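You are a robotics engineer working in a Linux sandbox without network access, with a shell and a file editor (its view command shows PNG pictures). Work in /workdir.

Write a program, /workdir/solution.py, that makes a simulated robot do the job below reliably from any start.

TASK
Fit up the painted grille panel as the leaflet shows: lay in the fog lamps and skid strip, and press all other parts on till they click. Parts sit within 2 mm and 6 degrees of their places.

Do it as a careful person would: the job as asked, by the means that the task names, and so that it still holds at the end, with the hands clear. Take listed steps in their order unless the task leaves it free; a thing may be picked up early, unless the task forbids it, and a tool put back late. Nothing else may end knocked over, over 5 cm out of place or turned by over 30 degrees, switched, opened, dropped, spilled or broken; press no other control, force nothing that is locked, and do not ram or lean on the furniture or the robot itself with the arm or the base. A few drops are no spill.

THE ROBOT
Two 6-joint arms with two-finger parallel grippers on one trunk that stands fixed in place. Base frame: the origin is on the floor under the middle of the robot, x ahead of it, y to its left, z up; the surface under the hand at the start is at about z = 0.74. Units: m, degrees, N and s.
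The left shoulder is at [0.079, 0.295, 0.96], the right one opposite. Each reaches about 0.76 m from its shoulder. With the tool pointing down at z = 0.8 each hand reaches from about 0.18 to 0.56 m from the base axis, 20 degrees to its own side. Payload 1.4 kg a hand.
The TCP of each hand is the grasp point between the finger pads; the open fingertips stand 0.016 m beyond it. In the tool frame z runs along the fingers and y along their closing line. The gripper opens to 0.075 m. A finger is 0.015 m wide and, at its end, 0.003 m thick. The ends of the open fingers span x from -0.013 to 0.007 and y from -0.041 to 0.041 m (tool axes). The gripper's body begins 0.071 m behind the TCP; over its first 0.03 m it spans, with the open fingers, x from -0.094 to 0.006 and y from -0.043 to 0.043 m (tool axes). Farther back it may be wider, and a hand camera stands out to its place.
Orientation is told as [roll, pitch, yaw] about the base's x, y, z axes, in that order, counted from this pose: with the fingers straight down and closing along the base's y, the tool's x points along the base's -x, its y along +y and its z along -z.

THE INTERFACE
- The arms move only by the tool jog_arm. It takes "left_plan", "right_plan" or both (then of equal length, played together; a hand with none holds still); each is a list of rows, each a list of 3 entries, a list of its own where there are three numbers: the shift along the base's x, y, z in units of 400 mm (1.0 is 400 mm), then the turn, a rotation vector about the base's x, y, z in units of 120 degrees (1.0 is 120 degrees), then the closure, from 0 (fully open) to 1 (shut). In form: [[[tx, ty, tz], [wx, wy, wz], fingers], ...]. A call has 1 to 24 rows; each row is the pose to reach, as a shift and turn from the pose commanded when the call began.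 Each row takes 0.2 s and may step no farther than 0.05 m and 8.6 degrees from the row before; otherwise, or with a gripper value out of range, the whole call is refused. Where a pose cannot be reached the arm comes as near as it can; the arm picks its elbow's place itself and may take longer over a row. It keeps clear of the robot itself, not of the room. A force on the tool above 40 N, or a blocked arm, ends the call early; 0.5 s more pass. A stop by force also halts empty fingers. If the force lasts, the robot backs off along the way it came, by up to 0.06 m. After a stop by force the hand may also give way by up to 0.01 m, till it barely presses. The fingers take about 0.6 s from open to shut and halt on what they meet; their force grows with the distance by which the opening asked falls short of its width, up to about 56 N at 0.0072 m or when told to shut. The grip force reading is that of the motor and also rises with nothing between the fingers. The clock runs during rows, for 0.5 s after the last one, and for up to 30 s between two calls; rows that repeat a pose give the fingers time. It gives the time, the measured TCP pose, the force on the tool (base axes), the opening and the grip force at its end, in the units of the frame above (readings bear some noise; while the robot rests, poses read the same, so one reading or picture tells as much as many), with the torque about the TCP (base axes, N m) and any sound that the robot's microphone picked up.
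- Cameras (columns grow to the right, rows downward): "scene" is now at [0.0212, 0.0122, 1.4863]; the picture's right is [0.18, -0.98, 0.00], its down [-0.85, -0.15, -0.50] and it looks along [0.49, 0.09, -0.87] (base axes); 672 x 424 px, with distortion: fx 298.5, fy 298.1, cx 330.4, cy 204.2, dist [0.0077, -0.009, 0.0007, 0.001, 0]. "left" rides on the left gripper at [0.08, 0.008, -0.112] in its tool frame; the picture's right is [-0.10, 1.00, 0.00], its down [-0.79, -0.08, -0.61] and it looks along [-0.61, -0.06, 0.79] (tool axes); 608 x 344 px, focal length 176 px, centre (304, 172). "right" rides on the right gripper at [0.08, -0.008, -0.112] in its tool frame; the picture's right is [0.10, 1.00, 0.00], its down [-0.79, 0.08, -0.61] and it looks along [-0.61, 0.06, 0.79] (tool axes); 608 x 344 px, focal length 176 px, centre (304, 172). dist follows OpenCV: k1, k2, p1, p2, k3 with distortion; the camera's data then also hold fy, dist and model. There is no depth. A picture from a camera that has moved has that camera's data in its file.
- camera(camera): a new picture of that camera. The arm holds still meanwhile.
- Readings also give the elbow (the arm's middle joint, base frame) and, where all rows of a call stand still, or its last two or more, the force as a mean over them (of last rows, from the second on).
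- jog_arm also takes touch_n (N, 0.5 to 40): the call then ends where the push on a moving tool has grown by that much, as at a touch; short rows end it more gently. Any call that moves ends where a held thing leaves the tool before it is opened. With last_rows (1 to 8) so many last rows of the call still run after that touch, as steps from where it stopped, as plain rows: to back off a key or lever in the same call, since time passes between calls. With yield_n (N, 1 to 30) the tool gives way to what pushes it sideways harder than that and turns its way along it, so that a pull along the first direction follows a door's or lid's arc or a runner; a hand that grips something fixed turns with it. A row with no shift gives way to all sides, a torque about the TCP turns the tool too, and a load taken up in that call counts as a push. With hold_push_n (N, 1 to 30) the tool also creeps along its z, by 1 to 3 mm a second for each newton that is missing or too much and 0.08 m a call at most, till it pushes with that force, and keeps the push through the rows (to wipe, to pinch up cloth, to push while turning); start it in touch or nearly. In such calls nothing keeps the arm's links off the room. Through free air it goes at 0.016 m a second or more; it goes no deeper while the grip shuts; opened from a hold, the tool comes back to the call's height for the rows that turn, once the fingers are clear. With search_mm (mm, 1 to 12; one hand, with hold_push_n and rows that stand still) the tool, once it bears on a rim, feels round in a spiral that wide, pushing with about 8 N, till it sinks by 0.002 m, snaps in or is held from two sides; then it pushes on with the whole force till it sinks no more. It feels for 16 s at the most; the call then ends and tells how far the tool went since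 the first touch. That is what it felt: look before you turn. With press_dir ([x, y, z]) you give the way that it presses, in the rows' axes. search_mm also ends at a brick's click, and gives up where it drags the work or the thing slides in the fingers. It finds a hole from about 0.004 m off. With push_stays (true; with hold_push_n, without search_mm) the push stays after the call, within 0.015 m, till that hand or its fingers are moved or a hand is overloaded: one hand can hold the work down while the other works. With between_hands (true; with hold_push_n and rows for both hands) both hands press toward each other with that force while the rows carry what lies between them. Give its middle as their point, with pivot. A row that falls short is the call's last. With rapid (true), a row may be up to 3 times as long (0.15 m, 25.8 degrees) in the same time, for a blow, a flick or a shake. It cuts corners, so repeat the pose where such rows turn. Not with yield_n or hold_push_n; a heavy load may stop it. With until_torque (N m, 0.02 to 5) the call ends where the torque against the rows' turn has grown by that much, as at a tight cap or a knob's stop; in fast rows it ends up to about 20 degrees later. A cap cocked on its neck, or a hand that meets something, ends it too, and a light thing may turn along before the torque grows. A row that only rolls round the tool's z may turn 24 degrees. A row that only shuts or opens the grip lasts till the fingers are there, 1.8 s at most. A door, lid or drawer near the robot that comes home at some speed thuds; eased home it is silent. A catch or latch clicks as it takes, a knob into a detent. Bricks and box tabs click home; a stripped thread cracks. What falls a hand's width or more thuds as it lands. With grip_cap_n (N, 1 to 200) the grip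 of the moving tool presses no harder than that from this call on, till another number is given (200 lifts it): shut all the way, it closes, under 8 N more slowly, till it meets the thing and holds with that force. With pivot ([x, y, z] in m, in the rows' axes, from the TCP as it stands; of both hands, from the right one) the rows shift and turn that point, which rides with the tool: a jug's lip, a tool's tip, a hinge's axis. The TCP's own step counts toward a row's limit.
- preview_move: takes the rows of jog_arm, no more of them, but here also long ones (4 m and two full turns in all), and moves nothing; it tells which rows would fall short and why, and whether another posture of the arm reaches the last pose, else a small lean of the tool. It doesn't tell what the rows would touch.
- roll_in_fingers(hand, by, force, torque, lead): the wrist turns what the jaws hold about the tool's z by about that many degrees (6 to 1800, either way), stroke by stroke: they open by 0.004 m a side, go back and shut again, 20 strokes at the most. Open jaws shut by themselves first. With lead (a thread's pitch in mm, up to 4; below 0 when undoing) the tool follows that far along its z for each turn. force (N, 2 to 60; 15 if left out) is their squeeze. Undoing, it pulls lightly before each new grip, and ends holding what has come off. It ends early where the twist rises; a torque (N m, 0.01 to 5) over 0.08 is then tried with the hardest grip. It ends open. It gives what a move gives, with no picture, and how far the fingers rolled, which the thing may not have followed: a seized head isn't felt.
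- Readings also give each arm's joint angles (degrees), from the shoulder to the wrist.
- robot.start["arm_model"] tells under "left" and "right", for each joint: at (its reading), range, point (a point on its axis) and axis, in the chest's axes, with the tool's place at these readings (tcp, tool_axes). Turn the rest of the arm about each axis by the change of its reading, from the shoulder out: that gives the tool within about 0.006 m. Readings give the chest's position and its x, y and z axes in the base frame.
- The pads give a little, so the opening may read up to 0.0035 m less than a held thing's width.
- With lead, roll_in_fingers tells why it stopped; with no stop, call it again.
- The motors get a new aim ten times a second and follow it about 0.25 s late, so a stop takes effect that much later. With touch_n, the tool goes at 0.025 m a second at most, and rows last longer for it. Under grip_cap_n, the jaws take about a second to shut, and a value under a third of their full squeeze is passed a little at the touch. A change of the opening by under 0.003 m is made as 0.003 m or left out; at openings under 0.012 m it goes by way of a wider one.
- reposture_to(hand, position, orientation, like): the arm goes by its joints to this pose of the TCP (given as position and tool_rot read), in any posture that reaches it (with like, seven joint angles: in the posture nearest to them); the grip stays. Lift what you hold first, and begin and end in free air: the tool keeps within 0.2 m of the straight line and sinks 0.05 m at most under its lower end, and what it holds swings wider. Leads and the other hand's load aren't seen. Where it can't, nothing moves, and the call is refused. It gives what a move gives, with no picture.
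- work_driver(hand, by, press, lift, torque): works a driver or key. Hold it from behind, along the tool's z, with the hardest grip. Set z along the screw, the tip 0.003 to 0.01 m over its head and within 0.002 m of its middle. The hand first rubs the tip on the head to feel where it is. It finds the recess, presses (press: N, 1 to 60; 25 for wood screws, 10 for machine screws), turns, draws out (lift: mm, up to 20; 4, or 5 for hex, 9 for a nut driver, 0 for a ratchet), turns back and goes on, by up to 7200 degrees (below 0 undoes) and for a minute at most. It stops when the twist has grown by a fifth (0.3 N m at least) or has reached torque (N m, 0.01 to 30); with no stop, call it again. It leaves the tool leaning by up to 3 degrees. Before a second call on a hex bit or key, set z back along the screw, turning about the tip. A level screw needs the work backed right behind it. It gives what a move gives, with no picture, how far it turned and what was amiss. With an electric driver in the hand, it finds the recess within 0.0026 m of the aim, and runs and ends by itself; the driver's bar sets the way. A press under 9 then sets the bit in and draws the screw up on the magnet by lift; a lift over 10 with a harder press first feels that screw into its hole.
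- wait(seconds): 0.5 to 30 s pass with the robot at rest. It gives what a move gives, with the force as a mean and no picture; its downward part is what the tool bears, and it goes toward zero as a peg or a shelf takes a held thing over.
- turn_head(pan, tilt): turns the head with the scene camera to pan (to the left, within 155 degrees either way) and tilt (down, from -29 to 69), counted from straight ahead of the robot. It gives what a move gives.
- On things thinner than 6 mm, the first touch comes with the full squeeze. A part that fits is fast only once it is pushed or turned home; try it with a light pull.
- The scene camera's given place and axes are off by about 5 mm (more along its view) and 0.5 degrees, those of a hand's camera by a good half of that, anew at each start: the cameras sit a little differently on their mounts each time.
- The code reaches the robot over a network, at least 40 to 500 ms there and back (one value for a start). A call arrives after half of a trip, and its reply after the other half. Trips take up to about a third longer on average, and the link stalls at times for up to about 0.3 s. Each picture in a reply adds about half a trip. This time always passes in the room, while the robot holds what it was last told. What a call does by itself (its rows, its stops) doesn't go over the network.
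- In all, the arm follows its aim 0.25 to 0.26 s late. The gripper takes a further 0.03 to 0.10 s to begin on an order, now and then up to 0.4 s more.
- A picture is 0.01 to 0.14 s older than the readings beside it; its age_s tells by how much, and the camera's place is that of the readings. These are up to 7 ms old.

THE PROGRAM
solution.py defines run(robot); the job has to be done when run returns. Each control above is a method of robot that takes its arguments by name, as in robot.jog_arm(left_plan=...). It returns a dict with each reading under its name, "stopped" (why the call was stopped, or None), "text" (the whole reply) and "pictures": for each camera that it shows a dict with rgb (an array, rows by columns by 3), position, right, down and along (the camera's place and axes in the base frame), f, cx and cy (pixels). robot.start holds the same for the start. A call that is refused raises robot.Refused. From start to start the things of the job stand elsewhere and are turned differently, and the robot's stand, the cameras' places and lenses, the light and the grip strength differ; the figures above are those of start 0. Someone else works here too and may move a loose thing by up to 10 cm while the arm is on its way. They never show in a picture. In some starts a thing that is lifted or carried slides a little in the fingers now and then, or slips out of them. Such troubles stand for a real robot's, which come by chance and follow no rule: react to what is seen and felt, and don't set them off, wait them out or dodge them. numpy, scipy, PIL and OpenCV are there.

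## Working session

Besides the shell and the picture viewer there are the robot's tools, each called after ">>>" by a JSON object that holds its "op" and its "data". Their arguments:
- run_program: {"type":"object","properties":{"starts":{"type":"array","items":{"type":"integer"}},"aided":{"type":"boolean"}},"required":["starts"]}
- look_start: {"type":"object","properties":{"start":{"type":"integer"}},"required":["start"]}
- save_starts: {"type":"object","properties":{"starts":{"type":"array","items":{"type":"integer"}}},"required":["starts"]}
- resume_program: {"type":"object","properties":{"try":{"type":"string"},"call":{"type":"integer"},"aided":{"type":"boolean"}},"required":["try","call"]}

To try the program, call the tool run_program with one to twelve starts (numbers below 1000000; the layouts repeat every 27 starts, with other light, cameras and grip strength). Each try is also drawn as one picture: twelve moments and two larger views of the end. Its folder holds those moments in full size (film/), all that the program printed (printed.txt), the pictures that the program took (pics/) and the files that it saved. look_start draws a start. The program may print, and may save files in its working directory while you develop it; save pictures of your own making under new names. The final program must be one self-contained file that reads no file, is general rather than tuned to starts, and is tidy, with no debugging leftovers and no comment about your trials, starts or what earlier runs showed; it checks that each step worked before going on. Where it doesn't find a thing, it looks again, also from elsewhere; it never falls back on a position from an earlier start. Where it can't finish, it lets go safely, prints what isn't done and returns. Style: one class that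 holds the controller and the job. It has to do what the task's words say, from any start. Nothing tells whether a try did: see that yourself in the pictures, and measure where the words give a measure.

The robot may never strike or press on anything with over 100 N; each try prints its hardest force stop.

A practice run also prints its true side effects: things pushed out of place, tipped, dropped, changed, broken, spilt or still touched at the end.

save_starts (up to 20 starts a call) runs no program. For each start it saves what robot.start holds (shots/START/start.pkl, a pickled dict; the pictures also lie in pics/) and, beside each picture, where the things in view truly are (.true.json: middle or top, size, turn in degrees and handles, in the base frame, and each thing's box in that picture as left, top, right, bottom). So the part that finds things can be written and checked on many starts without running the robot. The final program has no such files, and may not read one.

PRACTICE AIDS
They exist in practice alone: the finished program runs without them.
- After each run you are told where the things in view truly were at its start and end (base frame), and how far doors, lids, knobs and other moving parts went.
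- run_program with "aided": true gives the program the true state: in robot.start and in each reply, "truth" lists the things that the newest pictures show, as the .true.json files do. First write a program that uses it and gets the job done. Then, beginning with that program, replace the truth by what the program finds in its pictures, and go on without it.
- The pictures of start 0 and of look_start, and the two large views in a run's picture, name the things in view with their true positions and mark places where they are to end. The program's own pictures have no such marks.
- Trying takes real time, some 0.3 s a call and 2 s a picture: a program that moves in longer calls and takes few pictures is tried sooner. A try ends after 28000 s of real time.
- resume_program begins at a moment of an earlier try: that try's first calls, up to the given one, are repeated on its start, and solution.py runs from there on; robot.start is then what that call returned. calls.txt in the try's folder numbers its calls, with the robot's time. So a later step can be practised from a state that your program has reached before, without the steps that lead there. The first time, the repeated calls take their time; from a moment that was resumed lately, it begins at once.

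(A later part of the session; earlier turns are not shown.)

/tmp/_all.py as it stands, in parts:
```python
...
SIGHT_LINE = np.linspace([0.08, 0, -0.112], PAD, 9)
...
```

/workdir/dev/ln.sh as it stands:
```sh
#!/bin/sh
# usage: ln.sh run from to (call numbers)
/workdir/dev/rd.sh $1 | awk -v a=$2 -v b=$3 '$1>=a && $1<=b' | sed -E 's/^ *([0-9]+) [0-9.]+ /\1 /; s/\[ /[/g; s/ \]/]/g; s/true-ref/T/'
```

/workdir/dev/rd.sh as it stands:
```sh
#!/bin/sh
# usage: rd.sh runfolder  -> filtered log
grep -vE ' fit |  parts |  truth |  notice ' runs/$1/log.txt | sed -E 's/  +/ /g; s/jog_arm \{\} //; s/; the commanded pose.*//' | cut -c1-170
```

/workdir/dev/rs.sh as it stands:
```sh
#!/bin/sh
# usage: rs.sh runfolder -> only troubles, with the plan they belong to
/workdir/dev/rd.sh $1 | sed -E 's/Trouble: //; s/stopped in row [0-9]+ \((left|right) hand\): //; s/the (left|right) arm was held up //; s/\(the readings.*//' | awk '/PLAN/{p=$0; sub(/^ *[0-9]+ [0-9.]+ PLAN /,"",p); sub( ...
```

>>> {"op": "run_program", "data": {"starts": [54,57,63,65,76,70,80,58,62,68,78,66], "aided": true}}

```text
start 54: the program ran to its end; ended at 1645 s after 845 calls; force stops 0; side effects: none; picture: runs/020_start54/film.png
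truly, at the start (base frame, m): fog lamp middle [0.41, 0.502, 0.758], turned -97.0 degrees; fog lamp middle [0.27, 0.518, 0.758], turned 159.0 degrees; skid strip middle [0.457, -0.327, 0.746], turned 3.0 degrees; longest chrome slat middle [0.283, 0.222, 0.747], turned 88.0 degrees; long chrome slat middle [0.324, -0.047, 0.747], turned -82.0 degrees; short chrome slat middle [0.401, -0.177, 0.747], turned 7.0 degrees; shortest chrome slat middle [0.367, 0.075, 0.747], turned 96.0 degrees; lamp ring middle [0.545, 0.39, 0.749], turned 129.0 degrees; lamp ring middle [0.384, 0.355, 0.749], turned 76.0 degrees; running lamp middle [0.443, 0.574, 0.749], turned -1.0 degrees; running lamp middle [0.235, 0.173, 0.749], turned 96.0 degrees; parking sensor middle [0.621, 0.162, 0.75], turned -51.0 degrees; parking sensor middle [0.464, -0.256, 0.75], turned -4.0 degrees; radar cover middle [0.616, 0.063, 0.748], turned -98.0 degrees; front camera middle [0.582, -0.162, 0.751], turned -16.0 degrees; towing eye cover middle [0.271, -0.242, 0.748], turned 130.0 degrees
truly, at the end (base frame, m): fog lamp middle [0.503, -0.083, 0.776], turned 175.0 degrees; fog lamp middle [0.465, 0.287, 0.776], turned 43.0 degrees; skid strip middle [0.397, 0.093, 0.777], turned 96.0 degrees; longest chrome slat middle [0.556, 0.11, 0.779], turned 96.0 degrees; long chrome slat middle [0.528, 0.107, 0.779], turned -84.0 degrees; short chrome slat middle [0.5, 0.104, 0.779], turned -84.0 degrees; shortest chrome slat middle [0.472, 0.101, 0.779], turned 96.0 degrees; lamp ring middle [0.465, 0.287, 0.783], turned 59.0 degrees; lamp ring middle [0.503, -0.083, 0.783], turned 119.0 degrees; running lamp middle [0.53, 0.296, 0.776], turned 96.0 degrees; running lamp middle [0.569, -0.078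, 0.776], turned 96.0 degrees; parking sensor middle [0.435, 0.222, 0.772], turned -19.0 degrees; parking sensor middle [0.461, -0.025, 0.772], turned -119.0 degrees; radar cover middle [0.428, 0.157, 0.775], turned -85.0 degrees; front camera middle [0.434, 0.097, 0.775], turned 96.0 degrees; towing eye cover middle [0.44, 0.037, 0.775], turned -136.0 degrees

start 57: the program ran to its end; ended at 1779 s after 779 calls; force stops 0; side effects: none; picture: runs/020_start57/film.png
truly, at the start (base frame, m): fog lamp middle [0.713, 0.08, 0.758], turned 59.0 degrees; skid strip middle [0.567, -0.449, 0.746], turned -3.0 degrees; longest chrome slat middle [0.342, 0.219, 0.747], turned -92.0 degrees; long chrome slat middle [0.379, -0.045, 0.747], turned -85.0 degrees; short chrome slat middle [0.35, -0.065, 0.747], turned 95.0 degrees; shortest chrome slat middle [0.403, 0.069, 0.747], turned -82.0 degrees; lamp ring middle [0.425, 0.304, 0.749], turned -135.0 degrees; lamp ring middle [0.523, 0.406, 0.749], turned -151.0 degrees; running lamp middle [0.314, 0.426, 0.749], turned 15.0 degrees; parking sensor middle [0.697, 0.001, 0.75], turned -162.0 degrees; parking sensor middle [0.687, -0.207, 0.75], turned -154.0 degrees; radar cover middle [0.478, -0.246, 0.748], turned 174.0 degrees; front camera middle [0.329, -0.393, 0.751], turned -53.0 degrees; towing eye cover middle [0.358, -0.465, 0.748], turned 3.0 degrees; push rivet middle [0.522, -0.339, 0.746], turned -148.0 degrees; push rivet middle [0.432, -0.09, 0.746], turned -87.0 degrees
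truly, at the end (base frame, m): fog lamp middle [0.559, -0.17, 0.776], turned 155.0 degrees; fog lamp middle [0.525, 0.2, 0.776], turned -26.0 degrees; skid strip middle [0.567, -0.449, 0.746], turned -3.0 degrees; longest chrome slat middle [0.613, 0.022, 0.779], turned -85.0 degrees; long chrome slat middle [0.586, 0.019, 0.779], turned -85.0 degrees; short chrome slat middle [0.558, 0.016, 0.779], turned 96.0 degrees; shortest chrome slat middle [0.53, 0.014, 0.779], turned -85.0 degrees; lamp ring middle [0.524, 0.2, 0.783], turned -4.0 degrees; lamp ring middle [0.559, -0.17, 0.783], turned -36.0 degrees; running lamp middle [0.625, -0.166, 0.776], turned 95.0 degrees; running lamp middle [0.59, 0.208, 0.776], turned 95.0 degrees; parking sensor middle [0.766, -0.01, 0.75], turned -152.0 degrees; parking sensor middle [0.518, -0.112, 0.772], turned -145.0 degrees; radar cover middle [0.478, -0.246, 0.748], turned 174.0 degrees; front camera middle [0.329, -0.393, 0.751], turned -53.0 degrees; towing eye cover middle [0.358, -0.465, 0.748], turned 3.0 degrees

start 63: the program ran to its end; ended at 1511 s after 630 calls; force stops 0; side effects: none; picture: runs/020_start63/film.png
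truly, at the start (base frame, m): fog lamp middle [0.473, 0.398, 0.758], turned -162.0 degrees; fog lamp middle [0.603, 0.408, 0.758], turned 7.0 degrees; skid strip middle [0.57, -0.414, 0.746], turned 0.0 degrees; longest chrome slat middle [0.385, 0.139, 0.747], turned 87.0 degrees; long chrome slat middle [0.416, -0.122, 0.747], turned -88.0 degrees; short chrome slat middle [0.371, -0.123, 0.747], turned -91.0 degrees; shortest chrome slat middle [0.444, 0.102, 0.747], turned -92.0 degrees; lamp ring middle [0.525, 0.317, 0.749], turned 167.0 degrees; lamp ring middle [0.766, 0.366, 0.749], turned 173.0 degrees; running lamp middle [0.617, 0.317, 0.749], turned 0.0 degrees; running lamp middle [0.424, 0.486, 0.749], turned -37.0 degrees; parking sensor middle [0.562, -0.308, 0.75], turned 131.0 degrees; parking sensor middle [0.511, -0.273, 0.75], turned -95.0 degrees; radar cover middle [0.76, -0.224, 0.748], turned -7.0 degrees; front camera middle [0.502, -0.511, 0.751], turned -147.0 degrees; towing eye cover middle [0.685, -0.337, 0.748], turned -173.0 degrees
truly, at the end (base frame, m): fog lamp middle [0.584, 0.201, 0.776], turned -139.0 degrees; fog lamp middle [0.58, -0.171, 0.776], turned -137.0 degrees; skid strip middle [0.57, -0.414, 0.746], turned 0.0 degrees; longest chrome slat middle [0.654, 0.014, 0.779], turned 89.0 degrees; long chrome slat middle [0.626, 0.014, 0.779], turned -91.0 degrees; short chrome slat middle [0.598, 0.015, 0.779], turned 89.0 degrees; shortest chrome slat middle [0.57, 0.015, 0.779], turned -91.0 degrees; lamp ring middle [0.584, 0.201, 0.783], turned 176.0 degrees; lamp ring middle [0.798, 0.328, 0.749], turned 112.0 degrees; running lamp middle [0.617, 0.317, 0.749], turned 0.0 degrees; running lamp middle [0.424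, 0.486, 0.749], turned -37.0 degrees; parking sensor middle [0.562, -0.308, 0.75], turned 131.0 degrees; parking sensor middle [0.511, -0.273, 0.75], turned -95.0 degrees; radar cover middle [0.758, -0.235, 0.751], turned -8.0 degrees; front camera middle [0.502, -0.511, 0.751], turned -147.0 degrees; towing eye cover middle [0.685, -0.337, 0.748], turned -173.0 degrees

start 65: the program ran to its end; ended at 1167 s after 371 calls; force stops 0; side effects: none; picture: runs/020_start65/film.png
truly, at the start (base frame, m): fog lamp middle [0.676, 0.255, 0.758], turned -93.0 degrees; fog lamp middle [0.596, 0.466, 0.758], turned -154.0 degrees; skid strip middle [0.53, -0.316, 0.746], turned 2.0 degrees; longest chrome slat middle [0.37, 0.332, 0.747], turned -93.0 degrees; long chrome slat middle [0.353, 0.079, 0.747], turned -87.0 degrees; short chrome slat middle [0.297, 0.039, 0.747], turned -95.0 degrees; shortest chrome slat middle [0.306, 0.3, 0.747], turned -112.0 degrees; lamp ring middle [0.571, 0.599, 0.749], turned 104.0 degrees; lamp ring middle [0.359, 0.639, 0.749], turned -117.0 degrees; running lamp middle [0.474, 0.593, 0.749], turned -19.0 degrees; running lamp middle [0.525, 0.488, 0.749], turned -70.0 degrees; parking sensor middle [0.656, 0.13, 0.75], turned -70.0 degrees; parking sensor middle [0.545, -0.07, 0.75], turned -49.0 degrees; radar cover middle [0.276, -0.278, 0.748], turned -170.0 degrees; front camera middle [0.695, 0.001, 0.751], turned 133.0 degrees; towing eye cover middle [0.439, -0.094, 0.748], turned -144.0 degrees
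truly, at the end (base frame, m): fog lamp middle [0.676, 0.255, 0.758], turned -93.0 degrees; fog lamp middle [0.596, 0.466, 0.758], turned -154.0 degrees; skid strip middle [0.53, -0.316, 0.746], turned 2.0 degrees; longest chrome slat middle [0.603, 0.258, 0.779], turned -96.0 degrees; long chrome slat middle [0.353, 0.079, 0.747], turned -87.0 degrees; short chrome slat middle [0.297, 0.039, 0.747], turned -95.0 degrees; shortest chrome slat middle [0.306, 0.3, 0.747], turned -112.0 degrees; lamp ring middle [0.571, 0.599, 0.749], turned 104.0 degrees; lamp ring middle [0.359, 0.639, 0.749], turned -117.0 degrees; running lamp middle [0.474, 0.593, 0.749], turned -19.0 degrees; running lamp middle [0.525, 0.488, 0.749], turned -70.0 degrees; parking sensor middle [0.656, 0.13, 0.75], turned -70.0 degrees; parking sensor middle [0.545, -0.07, 0.75], turned -49.0 degrees; radar cover middle [0.276, -0.278, 0.748], turned -170.0 degrees; front camera middle [0.411, -0.265, 0.751], turned 124.0 degrees; towing eye cover middle [0.439, -0.094, 0.748], turned -144.0 degrees

start 76: the program ran to its end; ended at 755 s after 323 calls; force stops 0; side effects: none; picture: runs/020_start76/film.png
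truly, at the start (base frame, m): fog lamp middle [0.619, 0.261, 0.758], turned -122.0 degrees; fog lamp middle [0.735, 0.225, 0.758], turned 125.0 degrees; skid strip middle [0.673, -0.553, 0.746], turned -8.0 degrees; longest chrome slat middle [0.368, 0.023, 0.747], turned -92.0 degrees; long chrome slat middle [0.462, -0.066, 0.747], turned 93.0 degrees; short chrome slat middle [0.379, -0.233, 0.747], turned -88.0 degrees; shortest chrome slat middle [0.419, -0.092, 0.747], turned 97.0 degrees; lamp ring middle [0.759, 0.115, 0.749], turned -134.0 degrees; lamp ring middle [0.704, 0.359, 0.749], turned -141.0 degrees; running lamp middle [0.465, 0.259, 0.749], turned -176.0 degrees; running lamp middle [0.414, 0.191, 0.749], turned -113.0 degrees; parking sensor middle [0.615, -0.424, 0.75], turned -18.0 degrees; parking sensor middle [0.418, -0.258, 0.75], turned -92.0 degrees; radar cover middle [0.384, -0.527, 0.748], turned 94.0 degrees; front camera middle [0.539, -0.424, 0.751], turned 180.0 degrees; towing eye cover middle [0.34, -0.281, 0.748], turned 103.0 degrees
truly, at the end (base frame, m): fog lamp middle [0.619, 0.261, 0.758], turned -122.0 degrees; fog lamp middle [0.735, 0.225, 0.758], turned 125.0 degrees; skid strip middle [0.673, -0.553, 0.746], turned -8.0 degrees; longest chrome slat middle [0.656, -0.085, 0.779], turned 92.0 degrees; long chrome slat middle [0.447, -0.03, 0.746], turned 91.0 degrees; short chrome slat middle [0.379, -0.233, 0.747], turned -88.0 degrees; shortest chrome slat middle [0.419, -0.092, 0.747], turned 97.0 degrees; lamp ring middle [0.755, 0.112, 0.749], turned -133.0 degrees; lamp ring middle [0.704, 0.359, 0.749], turned -141.0 degrees; running lamp middle [0.465, 0.259, 0.749], turned -176.0 degrees; running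 lamp middle [0.414, 0.191, 0.749], turned -113.0 degrees; parking sensor middle [0.615, -0.424, 0.75], turned -18.0 degrees; parking sensor middle [0.418, -0.258, 0.75], turned -92.0 degrees; radar cover middle [0.384, -0.527, 0.748], turned 94.0 degrees; front camera middle [0.539, -0.424, 0.751], turned 180.0 degrees; towing eye cover middle [0.34, -0.281, 0.748], turned 103.0 degrees

start 70: the program ran to its end; ended at 1851 s after 751 calls; force stops 0; side effects: none; picture: runs/020_start70/film.png
truly, at the start (base frame, m): fog lamp middle [0.472, 0.463, 0.758], turned 18.0 degrees; fog lamp middle [0.714, 0.333, 0.758], turned -36.0 degrees; skid strip middle [0.348, -0.435, 0.746], turned -5.0 degrees; longest chrome slat middle [0.263, 0.232, 0.747], turned -99.0 degrees; long chrome slat middle [0.26, -0.111, 0.747], turned 84.0 degrees; short chrome slat middle [0.21, -0.119, 0.747], turned -88.0 degrees; shortest chrome slat middle [0.323, 0.208, 0.747], turned -79.0 degrees; lamp ring middle [0.564, 0.329, 0.749], turned -18.0 degrees; lamp ring middle [0.368, 0.348, 0.749], turned -88.0 degrees; running lamp middle [0.649, 0.431, 0.749], turned -93.0 degrees; running lamp middle [0.465, 0.321, 0.749], turned 111.0 degrees; parking sensor middle [0.603, -0.139, 0.75], turned -3.0 degrees; parking sensor middle [0.376, -0.368, 0.75], turned -77.0 degrees; radar cover middle [0.544, -0.411, 0.748], turned -120.0 degrees; front camera middle [0.453, -0.291, 0.751], turned 139.0 degrees; towing eye cover middle [0.342, -0.531, 0.748], turned 23.0 degrees
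truly, at the end (base frame, m): fog lamp middle [0.429, -0.193, 0.776], turned -74.0 degrees; fog lamp middle [0.461, 0.179, 0.776], turned -45.0 degrees; skid strip middle [0.348, -0.435, 0.746], turned -5.0 degrees; longest chrome slat middle [0.517, -0.013, 0.779], turned -95.0 degrees; long chrome slat middle [0.489, -0.011, 0.779], turned 85.0 degrees; short chrome slat middle [0.461, -0.008, 0.779], turned -95.0 degrees; shortest chrome slat middle [0.433, -0.006, 0.779], turned -95.0 degrees; lamp ring middle [0.429, -0.192, 0.783], turned -85.0 degrees; lamp ring middle [0.461, 0.178, 0.783], turned 8.0 degrees; running lamp middle [0.3, -0.085, 0.748], turned 111.0 degrees; running lamp middle [0.527, 0.175, 0.776], turned 85.0 degrees; parking sensor middle [0.603, -0.139, 0.75], turned -3.0 degrees; parking sensor middle [0.376, -0.368, 0.75], turned -77.0 degrees; radar cover middle [0.544, -0.411, 0.748], turned -120.0 degrees; front camera middle [0.453, -0.291, 0.751], turned 139.0 degrees; towing eye cover middle [0.342, -0.531, 0.748], turned 23.0 degrees

start 80: the program ran to its end; ended at 1642 s after 734 calls; force stops 0; side effects: none; picture: runs/020_start80/film.png
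truly, at the start (base frame, m): fog lamp middle [0.646, 0.175, 0.758], turned 99.0 degrees; fog lamp middle [0.692, 0.305, 0.758], turned 106.0 degrees; skid strip middle [0.581, -0.487, 0.746], turned -100.0 degrees; longest chrome slat middle [0.334, 0.155, 0.747], turned -89.0 degrees; long chrome slat middle [0.342, -0.19, 0.747], turned -90.0 degrees; short chrome slat middle [0.284, -0.181, 0.747], turned -107.0 degrees; shortest chrome slat middle [0.372, 0.126, 0.747], turned -91.0 degrees; lamp ring middle [0.563, 0.243, 0.749], turned -85.0 degrees; lamp ring middle [0.55, 0.363, 0.749], turned -78.0 degrees; running lamp middle [0.457, 0.241, 0.749], turned -133.0 degrees; running lamp middle [0.388, 0.275, 0.749], turned -109.0 degrees; parking sensor middle [0.633, 0.002, 0.75], turned -70.0 degrees; parking sensor middle [0.641, -0.075, 0.75], turned 21.0 degrees; radar cover middle [0.51, -0.418, 0.748], turned -4.0 degrees; front camera middle [0.31, -0.544, 0.751], turned 91.0 degrees; towing eye cover middle [0.431, -0.611, 0.748], turned 126.0 degrees
truly, at the end (base frame, m): fog lamp middle [0.525, 0.108, 0.776], turned 123.0 degrees; fog lamp middle [0.506, -0.264, 0.776], turned 44.0 degrees; skid strip middle [0.581, -0.487, 0.746], turned -100.0 degrees; longest chrome slat middle [0.588, -0.082, 0.779], turned -93.0 degrees; long chrome slat middle [0.56, -0.08, 0.779], turned 87.0 degrees; short chrome slat middle [0.532, -0.079, 0.779], turned 87.0 degrees; shortest chrome slat middle [0.504, -0.077, 0.779], turned -93.0 degrees; lamp ring middle [0.525, 0.108, 0.783], turned -88.0 degrees; lamp ring middle [0.507, -0.264, 0.783], turned 122.0 degrees; running lamp middle [0.572, -0.269, 0.776], turned 87.0 degrees; running lamp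 middle [0.591, 0.107, 0.776], turned -93.0 degrees; parking sensor middle [0.633, 0.002, 0.75], turned -70.0 degrees; parking sensor middle [0.486, 0.048, 0.772], turned 22.0 degrees; radar cover middle [0.51, -0.418, 0.748], turned -4.0 degrees; front camera middle [0.31, -0.544, 0.751], turned 91.0 degrees; towing eye cover middle [0.431, -0.611, 0.748], turned 126.0 degrees

start 58: the program ran to its end; ended at 1473 s after 756 calls; force stops 0; side effects: none; picture: runs/020_start58/film.png
truly, at the start (base frame, m): fog lamp middle [0.375, 0.346, 0.758], turned 104.0 degrees; fog lamp middle [0.435, 0.473, 0.758], turned 109.0 degrees; skid strip middle [0.429, -0.492, 0.746], turned -102.0 degrees; longest chrome slat middle [0.282, 0.115, 0.747], turned 85.0 degrees; long chrome slat middle [0.292, -0.155, 0.747], turned -97.0 degrees; short chrome slat middle [0.34, -0.094, 0.747], turned 90.0 degrees; shortest chrome slat middle [0.361, 0.267, 0.747], turned -4.0 degrees; lamp ring middle [0.511, 0.296, 0.749], turned -24.0 degrees; lamp ring middle [0.693, 0.375, 0.749], turned -39.0 degrees; running lamp middle [0.659, 0.238, 0.749], turned -63.0 degrees; running lamp middle [0.337, 0.458, 0.749], turned -136.0 degrees; parking sensor middle [0.611, -0.261, 0.75], turned 107.0 degrees; parking sensor middle [0.555, -0.467, 0.75], turned 83.0 degrees; radar cover middle [0.459, -0.295, 0.748], turned 48.0 degrees; front camera middle [0.596, -0.146, 0.751], turned -178.0 degrees; towing eye cover middle [0.575, -0.31, 0.748], turned -157.0 degrees
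truly, at the end (base frame, m): fog lamp middle [0.473, -0.194, 0.776], turned 11.0 degrees; fog lamp middle [0.508, 0.177, 0.776], turned -12.0 degrees; skid strip middle [0.403, 0.0, 0.777], turned -95.0 degrees; longest chrome slat middle [0.562, -0.016, 0.779], turned 85.0 degrees; long chrome slat middle [0.534, -0.013, 0.779], turned -95.0 degrees; short chrome slat middle [0.507, -0.01, 0.779], turned 85.0 degrees; shortest chrome slat middle [0.479, -0.008, 0.779], turned -95.0 degrees; lamp ring middle [0.508, 0.176, 0.783], turned 163.0 degrees; lamp ring middle [0.473, -0.194, 0.783], turned -95.0 degrees; running lamp middle [0.539, -0.202, 0.776], turned 85.0 degrees; running lamp middle [0.574, 0.172, 0.776], turned -95.0 degrees; parking sensor middle [0.466, 0.118, 0.772], turned 156.0 degrees; parking sensor middle [0.443, -0.129, 0.772], turned -43.0 degrees; radar cover middle [0.446, 0.055, 0.775], turned 85.0 degrees; front camera middle [0.441, -0.004, 0.775], turned 85.0 degrees; towing eye cover middle [0.435, -0.064, 0.775], turned -129.0 degrees

start 62: the program ran to its end; ended at 2689 s after 1209 calls; force stops 1, the hardest at 40 N; side effects: none; picture: runs/020_start62/film.png
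truly, at the start (base frame, m): fog lamp middle [0.621, 0.369, 0.758], turned -78.0 degrees; fog lamp middle [0.254, 0.357, 0.758], turned -122.0 degrees; skid strip middle [0.456, -0.488, 0.746], turned 7.0 degrees; longest chrome slat middle [0.229, 0.141, 0.747], turned -91.0 degrees; long chrome slat middle [0.332, -0.073, 0.747], turned 95.0 degrees; short chrome slat middle [0.23, -0.089, 0.747], turned -89.0 degrees; shortest chrome slat middle [0.42, 0.351, 0.747], turned 32.0 degrees; lamp ring middle [0.542, 0.554, 0.749], turned 129.0 degrees; lamp ring middle [0.432, 0.492, 0.749], turned -26.0 degrees; running lamp middle [0.548, 0.348, 0.749], turned 85.0 degrees; running lamp middle [0.327, 0.14, 0.749], turned -67.0 degrees; parking sensor middle [0.592, -0.201, 0.75], turned 95.0 degrees; parking sensor middle [0.675, -0.314, 0.75], turned -44.0 degrees; radar cover middle [0.448, -0.41, 0.748], turned -106.0 degrees; front camera middle [0.274, -0.101, 0.751], turned 131.0 degrees; towing eye cover middle [0.249, -0.38, 0.748], turned -111.0 degrees
truly, at the end (base frame, m): fog lamp middle [0.475, -0.135, 0.776], turned -97.0 degrees; fog lamp middle [0.461, 0.236, 0.776], turned -175.0 degrees; skid strip middle [0.381, 0.047, 0.777], turned 92.0 degrees; longest chrome slat middle [0.54, 0.053, 0.779], turned -88.0 degrees; long chrome slat middle [0.512, 0.052, 0.779], turned 92.0 degrees; short chrome slat middle [0.484, 0.051, 0.779], turned -88.0 degrees; shortest chrome slat middle [0.456, 0.05, 0.779], turned -88.0 degrees; lamp ring middle [0.475, -0.135, 0.783], turned 42.0 degrees; lamp ring middle [0.462, 0.236, 0.783], turned -56.0 degrees; running lamp middle [0.528, 0.241, 0.776], turned 92.0 degrees; running lamp middle [0.541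, -0.135, 0.776], turned -88.0 degrees; parking sensor middle [0.437, -0.075, 0.772], turned -148.0 degrees; parking sensor middle [0.428, 0.173, 0.772], turned -10.0 degrees; radar cover middle [0.416, 0.109, 0.775], turned -88.0 degrees; front camera middle [0.418, 0.049, 0.775], turned 92.0 degrees; towing eye cover middle [0.421, -0.011, 0.775], turned -34.0 degrees

start 68: the program ran to its end; ended at 2165 s after 955 calls; force stops 0; side effects: none; picture: runs/020_start68/film.png
truly, at the start (base frame, m): fog lamp middle [0.443, 0.326, 0.758], turned 138.0 degrees; fog lamp middle [0.551, 0.454, 0.758], turned -140.0 degrees; skid strip middle [0.631, -0.465, 0.746], turned 161.0 degrees; longest chrome slat middle [0.295, 0.138, 0.747], turned -79.0 degrees; long chrome slat middle [0.25, 0.101, 0.747], turned -84.0 degrees; short chrome slat middle [0.332, -0.158, 0.747], turned -102.0 degrees; shortest chrome slat middle [0.343, 0.225, 0.747], turned 84.0 degrees; lamp ring middle [0.434, 0.489, 0.749], turned -122.0 degrees; lamp ring middle [0.342, 0.401, 0.749], turned -131.0 degrees; running lamp middle [0.595, 0.352, 0.749], turned 0.0 degrees; running lamp middle [0.237, 0.371, 0.749], turned -98.0 degrees; parking sensor middle [0.622, -0.302, 0.75], turned 60.0 degrees; parking sensor middle [0.378, -0.478, 0.75], turned -41.0 degrees; radar cover middle [0.47, -0.288, 0.748], turned 145.0 degrees; front camera middle [0.704, -0.202, 0.751], turned -66.0 degrees; towing eye cover middle [0.656, -0.102, 0.748], turned 175.0 degrees
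truly, at the end (base frame, m): fog lamp middle [0.479, 0.194, 0.776], turned -10.0 degrees; fog lamp middle [0.514, -0.176, 0.776], turned 172.0 degrees; skid strip middle [0.409, 0.001, 0.777], turned -85.0 degrees; longest chrome slat middle [0.568, 0.016, 0.779], turned -84.0 degrees; long chrome slat middle [0.54, 0.014, 0.779], turned -84.0 degrees; short chrome slat middle [0.512, 0.011, 0.779], turned -84.0 degrees; shortest chrome slat middle [0.484, 0.008, 0.779], turned -85.0 degrees; lamp ring middle [0.514, -0.176, 0.783], turned -129.0 degrees; lamp ring middle [0.479, 0.194, 0.783], turned -144.0 degrees; running lamp middle [0.544, 0.203, 0.776], turned -84.0 degrees; running lamp middle [0.58, -0.171, 0.776], turned 95.0 degrees; parking sensor middle [0.449, 0.129, 0.772], turned 143.0 degrees; parking sensor middle [0.472, -0.118, 0.772], turned 176.0 degrees; radar cover middle [0.441, 0.064, 0.775], turned 96.0 degrees; front camera middle [0.447, 0.005, 0.775], turned 95.0 degrees; towing eye cover middle [0.452, -0.055, 0.775], turned 127.0 degrees

start 78: the program ran to its end; ended at 2405 s after 1166 calls; force stops 0; side effects: none; picture: runs/020_start78/film.png
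truly, at the start (base frame, m): fog lamp middle [0.454, 0.4, 0.758], turned 30.0 degrees; fog lamp middle [0.335, 0.614, 0.758], turned -147.0 degrees; skid strip middle [0.486, -0.322, 0.746], turned -86.0 degrees; longest chrome slat middle [0.263, 0.254, 0.747], turned -91.0 degrees; long chrome slat middle [0.384, 0.057, 0.747], turned -92.0 degrees; short chrome slat middle [0.324, 0.001, 0.747], turned -90.0 degrees; shortest chrome slat middle [0.363, 0.262, 0.747], turned -74.0 degrees; lamp ring middle [0.305, 0.52, 0.749], turned -142.0 degrees; lamp ring middle [0.689, 0.35, 0.749], turned 8.0 degrees; running lamp middle [0.311, 0.427, 0.749], turned -51.0 degrees; running lamp middle [0.62, 0.539, 0.749], turned -123.0 degrees; parking sensor middle [0.633, 0.049, 0.75], turned -141.0 degrees; radar cover middle [0.283, -0.09, 0.748], turned 79.0 degrees; front camera middle [0.535, -0.204, 0.751], turned -46.0 degrees; towing eye cover middle [0.654, -0.154, 0.748], turned -86.0 degrees; push rivet middle [0.431, -0.364, 0.746], turned 73.0 degrees
truly, at the end (base frame, m): fog lamp middle [0.483, 0.322, 0.776], turned 11.0 degrees; fog lamp middle [0.527, -0.047, 0.776], turned -64.0 degrees; skid strip middle [0.418, 0.128, 0.777], turned 97.0 degrees; longest chrome slat middle [0.577, 0.146, 0.779], turned -83.0 degrees; long chrome slat middle [0.549, 0.143, 0.779], turned 97.0 degrees; short chrome slat middle [0.521, 0.14, 0.779], turned -83.0 degrees; shortest chrome slat middle [0.493, 0.136, 0.779], turned -83.0 degrees; lamp ring middle [0.527, -0.047, 0.783], turned -73.0 degrees; lamp ring middle [0.483, 0.322, 0.783], turned 61.0 degrees; running lamp middle [0.549, 0.332, 0.776], turned -83.0 degrees; running lamp middle [0.593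, -0.041, 0.776], turned 97.0 degrees; parking sensor middle [0.455, 0.257, 0.772], turned -71.0 degrees; parking sensor middle [0.484, 0.01, 0.772], turned -53.0 degrees; radar cover middle [0.448, 0.192, 0.775], turned -83.0 degrees; front camera middle [0.455, 0.132, 0.775], turned 97.0 degrees; towing eye cover middle [0.462, 0.072, 0.775], turned -52.0 degrees

start 66: the program ran to its end; ended at 2376 s after 1087 calls; force stops 2, the hardest at 48 N; side effects: none; picture: runs/020_start66/film.png
truly, at the start (base frame, m): fog lamp middle [0.574, 0.31, 0.758], turned 47.0 degrees; fog lamp middle [0.209, 0.452, 0.758], turned 142.0 degrees; skid strip middle [0.369, -0.372, 0.746], turned 6.0 degrees; longest chrome slat middle [0.194, 0.277, 0.747], turned -83.0 degrees; long chrome slat middle [0.18, 0.02, 0.747], turned -89.0 degrees; short chrome slat middle [0.238, -0.065, 0.747], turned -84.0 degrees; shortest chrome slat middle [0.291, 0.147, 0.747], turned -78.0 degrees; lamp ring middle [0.385, 0.408, 0.749], turned 113.0 degrees; lamp ring middle [0.572, 0.545, 0.749], turned -141.0 degrees; running lamp middle [0.633, 0.479, 0.749], turned -162.0 degrees; running lamp middle [0.267, 0.32, 0.749], turned 120.0 degrees; parking sensor middle [0.447, -0.452, 0.75], turned 43.0 degrees; parking sensor middle [0.551, -0.221, 0.75], turned -57.0 degrees; radar cover middle [0.472, -0.292, 0.748], turned 19.0 degrees; front camera middle [0.394, -0.283, 0.751], turned -46.0 degrees; towing eye cover middle [0.369, -0.163, 0.748], turned -145.0 degrees
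truly, at the end (base frame, m): fog lamp middle [0.403, 0.272, 0.776], turned -29.0 degrees; fog lamp middle [0.436, -0.098, 0.776], turned -65.0 degrees; skid strip middle [0.332, 0.079, 0.777], turned 95.0 degrees; longest chrome slat middle [0.491, 0.094, 0.779], turned 95.0 degrees; long chrome slat middle [0.464, 0.091, 0.779], turned -85.0 degrees; short chrome slat middle [0.436, 0.089, 0.779], turned -85.0 degrees; shortest chrome slat middle [0.408, 0.086, 0.779], turned -85.0 degrees; lamp ring middle [0.403, 0.273, 0.783], turned 19.0 degrees; lamp ring middle [0.436, -0.098, 0.783], turned 149.0 degrees; running lamp middle [0.502, -0.094, 0.776], turned 95.0 degrees; running lamp middle [0.469, 0.281, 0.776], turned 95.0 degrees; parking sensor middle [0.373, 0.208, 0.772], turned 77.0 degrees; parking sensor middle [0.395, -0.039, 0.772], turned 63.0 degrees; radar cover middle [0.365, 0.143, 0.775], turned 95.0 degrees; front camera middle [0.37, 0.083, 0.775], turned 95.0 degrees; towing eye cover middle [0.375, 0.023, 0.775], turned -71.0 degrees
```

```bash
cd /workdir
for s in 65 70 80; do echo "== $s"; dev/rs.sh 020_start$s | cut -c1-190 | head -24; done
```

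```text
== 65
 99 235.4 the longest chrome slat didn't click. <press s4> s4 left cost 19 at [366. 325.5] [ 0 16 88] -> [-4 16 88] w12 seat #17
 112 258.4 the longest chrome slat didn't click. <press s4> 
 124 282.8 LOOKROUND longest chrome slat
 157 407.2 no longest chrome slat is in sight. <LOOKROUND longest> 
 164 425.3 LOOKROUND longest chrome slat
 189 513.1 no longest chrome slat is in sight. <LOOKROUND longest> 
 195 528.3 LOOKROUND longest chrome slat
 225 640.2 no longest chrome slat is in sight. <LOOKROUND longest> 
 232 659.9 LOOKROUND longest chrome slat
 252 744.9 LOOKROUND longest chrome slat
 287 872.9 no longest chrome slat is in sight. <LOOKROUND longest> 
 293 886.2 LOOKROUND longest chrome slat
 303 927.4 LOOKROUND longest chrome slat
 332 1035.7 no longest chrome slat is in sight. <LOOKROUND longest> 
 338 1047.9 LOOKROUND longest chrome slat
 365 1149.1 no longest chrome slat is in sight. <LOOKROUND longest> 
 367 1154.2 Not done: longest chrome slat, long chrome slat, short chrome slat, shortest chrome slat, fog lamp, fog lamp, lamp ring, lamp ring, running lamp, runnin <LOOKROUND longest> 
 371 1166.2 END fitted 0 clicks 0 fails 10 real 880 cpu 189
== 70
 82 171.5 the longest chrome slat doesn't go in. <at #33> s4 right cost 5 at [258. 229.5] [ 0 -20 82] -> [ 0 -20 85] w12 seat #14
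 417 796.4 the running lamp doesn't go in. <at #121> run left cost 0 at [460.5 319.5] [ 0 0 110] -> [ 0 0 -95] w16 seat #102
 499 963.7 the fingers missed the running lamp. <sight #137> run right cost 2 at [ 247.5 -121.5] [ 0 12 -62] -> [ 0 12 -95] w16 seat #135
 507 984.6 LOOKROUND running lamp
 521 1038.7 LOOKROUND running lamp
 552 1150.3 no running lamp is in sight. <LOOKROUND running> 
 558 1164.2 LOOKROUND running lamp
 589 1285.2 no running lamp is in sight. <LOOKROUND running> 
 595 1298.0 LOOKROUND running lamp
 631 1433.9 no running lamp is in sight. <LOOKROUND running> 
 638 1451.7 LOOKROUND running lamp
 673 1585.2 LOOKROUND running lamp
 706 1695.8 no running lamp is in sight. <LOOKROUND running> 
 712 1710.6 LOOKROUND running lamp
 745 1834.5 no running lamp is in sight. <LOOKROUND running> 
 747 1838.7 Not done: running lamp, parking sensor, parking sensor, towing eye cover, front camera, radar cover, skid strip, push rivet, push rivet, push rivet, pus <LOOKROUND running> 
 751 1851.0 END fitted 9 clicks 7 fails 11 real 1472 cpu 187
== 80
 533 1215.4 the fingers don't get round the parking sensor. <sight #125> sens left cost 133 at [645. 9.] [ 0 -40 -13] -> [ 0 -40 -48] w22 seat #122
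 570 1295.5 the fingers don't get round the parking sensor. <sight #129> sens left cost 163 at [645. 9.] [ 0 -44 2] -> [ 0 -44 -48] w22 seat #126
 613 1384.8 the fingers don't get round the parking sensor. <sight #133> sens left cost 184 at [646.5 9. ] [ 0 -40 -17] -> [ 0 -40 -48] w22 seat #130
 648 1460.0 the fingers don't get round the parking sensor. <sight #137> sens left cost 207 at [645. 9.] [ 0 -36 -34] -> [ 0 -36 -108] w22 STOP [ 366.3 -171.3] #134
 688 1541.9 the fingers don't get round the parking sensor. <sight #141> sens left cost 229 at [645. 9.] [ 0 -40 -5] -> [ 0 -40 -48] w22 seat #138
 729 1627.4 the fingers don't get round the parking sensor. <sight #145> sens left cost 250 at [645. 9.] [ 0 -36 -34] -> [ 0 -36 -117] w22 STOP [ 361.3 -142.9] #142
 731 1631.9 Not done: parking sensor, towing eye cover, front camera, radar cover, skid strip, push rivet, push rivet, push rivet, push rivet <sight #145> 
 734 1641.6 END fitted 11 clicks 9 fails 6 real 1248 cpu 98
```

```bash
cd /workdir && dev/ln.sh 020_start65 55 124 | cut -c1-150; echo; dev/ln.sh 020_start70 360 505 | cut -c1-130
```

```text
56 #16 at [-0.5 -18.5 -4. -0.8 0.2 -0.6] Fz 1 T [0.7 9.5 20.] yaw 125 tilt 90
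65 PLAN s4 left cost 19 at [366. 325.5] [0 16 88] -> [-4 16 88] w12 seat #17 T [4. 6.5 0.] yaw -93 tilt 0
68 sight #18 [-6.2 -2.9 18. 0.4 -0.2 0.1] T [10. 84.5 0.] yaw -93 tilt 0
70 felt 0.0 True
71 sight #19 [1.6 -0.5 -6.3 -0. -0.1 0.] T [10. 84.5 0.] yaw -93 tilt 0
75 picked #20 gap 11.2 grip [0.1 0. -0.3 0. -0.1 0.] T [8.2 84.5 0.2] yaw -93 tilt 0
77 #21 at [1.7 -2.2 23.4 0.2 -0. 0.1] Fz -0 T [5.8 86.1 24.6] yaw -91 tilt 4
79 #22 at [0.5 1.5 8.4 0.6 -0. 0.1] Fz 0 T [3.8 85.1 9.6] yaw -91 tilt 4
81 #23 at [-0.4 -1.9 0.6 -0.6 0.1 -0.1] Fz 2 T [5.8 84.1 6.6] yaw -91 tilt 5
82 inserted s4
98 press s4 left L22/-0 [11, 20, 22, 26, 29, 35, 2] NOCLICK
99 PRINT Trouble: the longest chrome slat didn't click.
111 press s4 left L25/-0 [10, 17, 23, 26, 30, 4] NOCLICK
112 PRINT Trouble: the longest chrome slat didn't click.
118 TAKEBACK gap 0.0
124 SURVEY #27 {'s4': -1, 'run': -1, 'cam': -1, 'rivet': -1} extra 0 block 1
124 LOOKROUND longest chrome slat

368 F [0.9, -0.5, 18.1] w 0.0469 heard: snap
369 press ring right L0/-0 [10, 18, 2] ok
374 PLAN run left cost 0 at [460.5 319.5] [0 0 110] -> [0 0 -95] w16 seat #102 T [4.5 1.5 -0.5] yaw 111 tilt 0
377 sight #103 [-0.4 -2. 19. 0.1 -0. -0.4] T [3.8 1.6 -0.5] yaw 111 tilt 0
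379 felt 0.0 True
380 sight #104 [-0.3 0.5 -10.8 0.3 0.1 0.1] T [4. 1.7 -0.5] yaw 111 tilt 0
384 picked #105 gap 14.9 grip [-0.1 -0.1 -0.3 0. 0.7 0.2] T [4. 1.4 0.9] yaw 111 tilt 0
387 #106 at [-1.9 0.8 25.1 -0.1 -0.1 0.2] Fz 0 T [4.6 4.2 25.5] yaw -94 tilt 1
389 #107 at [-2.1 0.8 14.5 0.1 -0.1 0.2] Fz 0 T [4.6 4.2 14.5] yaw -95 tilt 1
391 #108 at [-1.7 -0.5 7.2 0.2 1.5 0.1] Fz 6 T [2.6 3.2 7.5] yaw -95 tilt 1
393 #109 at [2.5 0.4 7.5 0.1 -0.1 -0.2] Fz 5 T [3.6 -0.8 7.5] yaw -95 tilt 1
395 #110 at [1.7 -0.2 7.7 -0. 0. -0.2] Fz 8 T [2.6 0.2 7.5] yaw -95 tilt 1
397 #111 at [-0.8 -1.3 8.3 -0.1 0.3 0.1] Fz 3 T [2.6 2.2 8.5] yaw -95 tilt 1
399 #112 at [1.1 1.6 7.9 0.6 0.6 0.1] Fz 6 T [4.6 0.2 7.5] yaw -95 tilt 1
401 #113 at [1.8 0.3 7.6 0.2 -0.2 -0.4] Fz 7 T [3.6 0.2 7.5] yaw -95 tilt 1
403 #114 at [1.1 -2.3 8.5 -0.2 0.2 0.1] Fz 5 T [0.6 1.2 8.5] yaw -95 tilt 1
405 #115 at [2.9 0.7 7.7 0.2 -0.1 -0.3] Fz 6 T [3.6 -0.8 7.5] yaw -95 tilt 1
407 #116 at [1.5 -1.8 7.9 0.1 0.4 -0.4] Fz 7 T [1.6 0.2 8.5] yaw -95 tilt 0
409 #117 at [4.5 0.2 7.7 0.3 -0. -0.1] Fz 7 T [3.6 -2.8 7.5] yaw -95 tilt 1
411 #118 at [3.6 -2.5 8.1 -0.2 0.3 -0.3] Fz 8 T [0.6 -1.8 8.5] yaw -95 tilt 0
413 #119 at [-2.6 -3. 7.9 -0.3 0.6 -0.1] Fz 8 T [0.6 5.2 8.5] yaw -95 tilt 0
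415 #120 at [3.1 0.8 7.7 0.5 0.1 -0.] Fz 8 T [3.6 -0.8 7.5] yaw -95 tilt 1
417 #121 at [2.7 -0.5 7.9 0.6 -0. -0.8] Fz 7 T [2.6 -0.8 7.5] yaw -96 tilt 1
417 PRINT Trouble: the running lamp doesn't go in.
421 #122 at [-140.5 -74.5 -7.1 1.1 0.4 -154.3] Fz 1 
428 PLAN run left cost 0 at [459. 321.] [0 0 112] -> [0 0 85] w16 seat #123 T [4. 0. -0.5] yaw 111 tilt 0
432 sight #124 [-0.5 -0.7 18.5 -0. -0.3 0.5] T [3.6 1.3 -0.5] yaw 111 tilt 0
434 felt 0.1 True
435 sight #125 [0.5 0.1 -10.8 0.1 0. 0.2] T [3.7 1.6 -0.5] yaw 111 tilt 0
439 picked #126 gap 14.9 grip [-0. -0.1 -0.1 0. 0.5 0.2] T [4.2 1.2 0.7] yaw 111 tilt 0
441 #127 at [0.4 -0.3 23.1 -0.1 -0.1 -0.3] Fz -0 T [3.6 2.2 24.5] yaw 85 tilt 0
443 #128 at [0.6 1.1 13.8 0.1 -0.3 -0.2] Fz -0 T [2.6 2.2 14.5] yaw 85 tilt 0
445 #129 at [-0.2 0.1 0.3 -0.3 -0.1 0.2] Fz 4 T [3.6 1.2 1.5] yaw 86 tilt 0
446 inserted run
455 F [0.7, -0.6, 17.2] w 0.0 heard: snap
456 press run left L0/-0 [12, 17, 2] ok
460 PLAN run left cost 77 at [646.5 430.5] [0 -36 -3] -> [0 -36 -152] w72 STOP [246.5 -120.2] #131 T [2.5 0.5 -0.5] yaw -93 tilt 0
463 sight #132 [12.3 -1.4 16.6 0.1 -0.2 0.2] T [3.3 1.2 -0.5] yaw -93 tilt 0
469 felt 1.0 True
470 sight #133 [-4.8 -0.2 -8.3 -0.3 0. 0.2] T [3.6 1.7 -0.5] yaw -93 tilt 0
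475 picked #133 gap 70.6 grip [1. 0. -0.5 -0. 0.1 -0.] T [3.6 2.1 -0.5] yaw -93 tilt 0
479 #134 at [-2.5 -1.5 21.1 -0.1 -0.1 -0.1] Fz -0 T [4.5 0.2 22.5] yaw 118 tilt 0
488 PLAN run right cost 2 at [247.5 -121.5] [0 12 -62] -> [0 12 -95] w16 seat #135 T [3.5 1.5 -0.5] yaw 118 tilt 0
492 sight #136 [-3.5 2.1 17.6 -0.5 -0. -0.4] T [52.5 36.5 -1.5] yaw 111 tilt 67
494 felt -0.2 True
495 sight #137 [2.5 1.7 -10.2 -0.1 -0.2 -0.2] T [52.5 36.5 -1.5] yaw 111 tilt 67
499 PRINT Trouble: the fingers missed the running lamp.
```

```bash
cd /workdir && for s in 54 58 62 66 68 78 57 63 76; do echo "== $s"; dev/rs.sh 020_start$s | grep -v '^ *[0-9]* [0-9.]* LOOKROUND\|Not done' | sed -E 's/^ *([0-9]+) [0-9.]+ /\1 /; s/\[ /[/g' | cut -c1-150 | head -12; done
```

```text
== 54
548 the front camera doesn't go in. <at #143> cam right cost 39 at [584.1 -146. ] [0 34 -105] -> [0 -56 6] w26 seat #124
845 END fitted 20 clicks 17 fails 2 real 1363 cpu 86
== 58
756 END fitted 20 clicks 17 fails 0 real 1204 cpu 65
== 62
566 the radar cover doesn't go in. <at #146> radar right cost 4 at [444. -409.5] [0 -20 74] -> [0 -20 92] w24 seat #127
760 the push rivet doesn't go in. <at #199> rivet right cost 29 at [418.5 -326. ] [0 23 -4] -> [0 -52 17] w16 seat #180 
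817 the push rivet doesn't go in. <at #220> rivet right cost 24 at [405. -322.4] [0 27 0] -> [0 -48 17] w16 seat #201 
840 (the force on the tool passed its limit at 40 N  <sight #224> rivet right cost 19 at [395.8 -325.4] [0 31 26] -> [0 -44 122] w16 seat #222 
884 the push rivet didn't click. <press rivet> rivet right cost 45 at [388.7 -317.7] [0 27 11] -> [0 -48 107] w16 seat #225 
899 the push rivet didn't click. <press rivet> 
1021 no push rivet is in sight. <LOOKROUND push> rivet left cost 14 at [316.7 -110.6] [0 -39 -76] -> [0 36 -163] w16 seat #242 
1060 no push rivet is in sight. <LOOKROUND push> 
1098 no push rivet is in sight. <LOOKROUND push> 
1133 no push rivet is in sight. <LOOKROUND push> 
1170 no push rivet is in sight. <LOOKROUND push> 
1205 no push rivet is in sight. <LOOKROUND push> 
== 66
65 (the force on the tool passed its limit at 48 N  <picked #20> s4 left cost 169 at [183. 277.5] [-12 18 -86] -> [-12 18 28] w11 STOP [321.3 451.3] #
67 (the force on the tool passed its limit at 40 N  <picked #20> 
469 the running lamp didn't click. <press run> run left cost 15 at [621. 489.] [0 -36 18] -> [0 -36 -84] w16 seat #99
483 the running lamp didn't click. <press run> 
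553 the running lamp didn't click. <press run> run left cost 15 at [624. 487.5] [0 -36 18] -> [0 -36 -84] w16 seat #120
774 the radar cover doesn't go in. <at #188> radar right cost 5 at [474. -285.] [0 -24 15] -> [0 -24 96] w24 seat #169
1087 END fitted 20 clicks 17 fails 6 real 1926 cpu 114
== 68
521 the towing eye cover doesn't go in. <at #132> tow right cost 13 at [655.5 -102. ] [0 -36 5] -> [0 -36 80] w31 seat #113
838 the fingers don't get round the push rivet. <sight #208> rivet right cost 27 at [376. 11.4] [0 -39 73] -> [0 36 170] w16 seat #205 
858 the fingers missed the push rivet. <sight #212> rivet left cost 113 at [366.5 -16.8] [0 0 -159] -> [0 0 -132] w35 STOP [345.5 -21.8] #210 
885 the fingers don't get round the push rivet. <sight #217> rivet left cost 142 at [357.4 1.3] [0 15 14] -> [0 -60 -100] w16 seat #214 
955 END fitted 20 clicks 17 fails 6 real 1693 cpu 113
== 78
267 (the held thing left the tool <picked #72> fog left cost 8 at [330. 607.5] [0 -28 47] -> [0 -28 -38] w48 seat #69
455 the running lamp didn't click. <press run> run left cost 77 at [615. 532.5] [0 -48 -32] -> [0 -48 7] w72 seat #107
466 the running lamp didn't click. <press run> 
537 the running lamp doesn't go in. <at #137> run left cost 94 at [613.5 537. ] [0 -52 -34] -> [0 -52 7] w72 seat #118
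1020 the fingers don't get round the push rivet. <sight #249> rivet right cost 31 at [271.6 -241.5] [0 23 -6] -> [0 -52 52] w16 seat #246 
1042 the fingers don't get round the push rivet. <sight #253> rivet right cost 53 at [273. -245.5] [0 23 4] -> [0 -52 52] w16 seat #250 
1166 END fitted 20 clicks 17 fails 10 real 1896 cpu 117
== 57
52 the fingers missed the parking sensor. <sight #16> sens left cost 349 at [688.5 -3. ] [-40 -30 37] -> [-40 -30 -17] w25 STOP [514.3 287. ] #14
437 neither hand can get there. <press run> run left cost 9 at [306. 421.5] [0 16 16] -> [0 16 96] w16 seat #93
596 no parking sensor is in sight. <LOOKROUND parking> sens right cost 18 at [681. -211.5] [0 -36 12] -> [0 -36 21] w22 seat #124
632 no parking sensor is in sight. <LOOKROUND parking> 
667 no parking sensor is in sight. <LOOKROUND parking> 
702 no parking sensor is in sight. <LOOKROUND parking> 
739 no parking sensor is in sight. <LOOKROUND parking> 
774 no parking sensor is in sight. <LOOKROUND parking> 
779 END fitted 11 clicks 9 fails 9 real 1373 cpu 170
== 63
51 (the held thing left the tool <picked #16> radar right cost 548 at [760.5 -217.5] [-31 -49 60] -> [-31 -49 60] w42 STOP [400.9 -488.4] #14
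75 the fingers missed the lamp ring. <sight #21> ring left cost 243 at [760.5 372. ] [36 14 -103] -> [36 14 -101] w9 STOP [446.7 282.4] #17
301 (the held thing left the tool <picked #78> fog left cost 44 at [598.5 414. ] [0 -24 15] -> [0 -24 -127] w48 STOP [413.7 20.6] #76
441 no lamp ring is in sight. <LOOKROUND lamp> ring left cost 4 at [522. 319.5] [0 16 98] -> [0 16 105] w57 seat #91
479 no lamp ring is in sight. <LOOKROUND lamp> 
506 the fingers don't get round the lamp ring. <sight #129> ring left cost 307 at [790.5 333. ] [46 8 -109] -> [46 8 -90] w10 STOP [401.8 -5.3] #123
537 the fingers don't get round the lamp ring. <sight #138> ring left cost 322 at [790.5 334.5] [52 -32 -87] -> [52 -32 -141] w9 STOP [412.7 29.1] #13
580 no lamp ring is in sight. <LOOKROUND lamp> 
625 the fingers don't get round the lamp ring. <sight #163> ring left cost 341 at [790.5 333. ] [48 3 -106] -> [48 3 -86] w10 STOP [413.9 27.6] #157
630 END fitted 7 clicks 5 fails 12 real 1159 cpu 144
== 76
76 the fingers don't get round the lamp ring. <sight #17> ring left cost 231 at [757.5 112.5] [17 -53 -52] -> [17 -53 -108] w7 STOP [554.4 207.3] #14
100 (the held thing left the tool <picked #23> s4 right cost 50 at [367.5 21. ] [0 -20 88] -> [-21 -19 99] w12 seat #20
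237 the fingers missed the long chrome slat. <sight #53> s3 right cost 38 at [445.5 -30. ] [0 -28 92] -> [-14 -27 98] w12 seat #51
253 the fingers missed the long chrome slat. <sight #56> s3 right cost 38 at [447. -33.] [0 -24 91] -> [-13 -23 97] w12 seat #54
271 the fingers missed the long chrome slat. <sight #59> s3 right cost 43 at [448.5 -33. ] [0 -20 91] -> [-13 -20 96] w12 seat #57
288 the fingers missed the long chrome slat. <sight #62> s3 right cost 41 at [447. -31.5] [0 12 90] -> [16 12 -85] w12 seat #60
303 the fingers missed the long chrome slat. <sight #65> s3 right cost 45 at [447. -31.5] [0 16 90] -> [17 15 -84] w12 seat #63
318 the fingers missed the long chrome slat. <sight #67> s3 right cost 56 at [448.5 -30. ] [0 24 90] -> [17 23 -81] w12 seat #66
323 END fitted 1 clicks 1 fails 11 real 568 cpu 78
```

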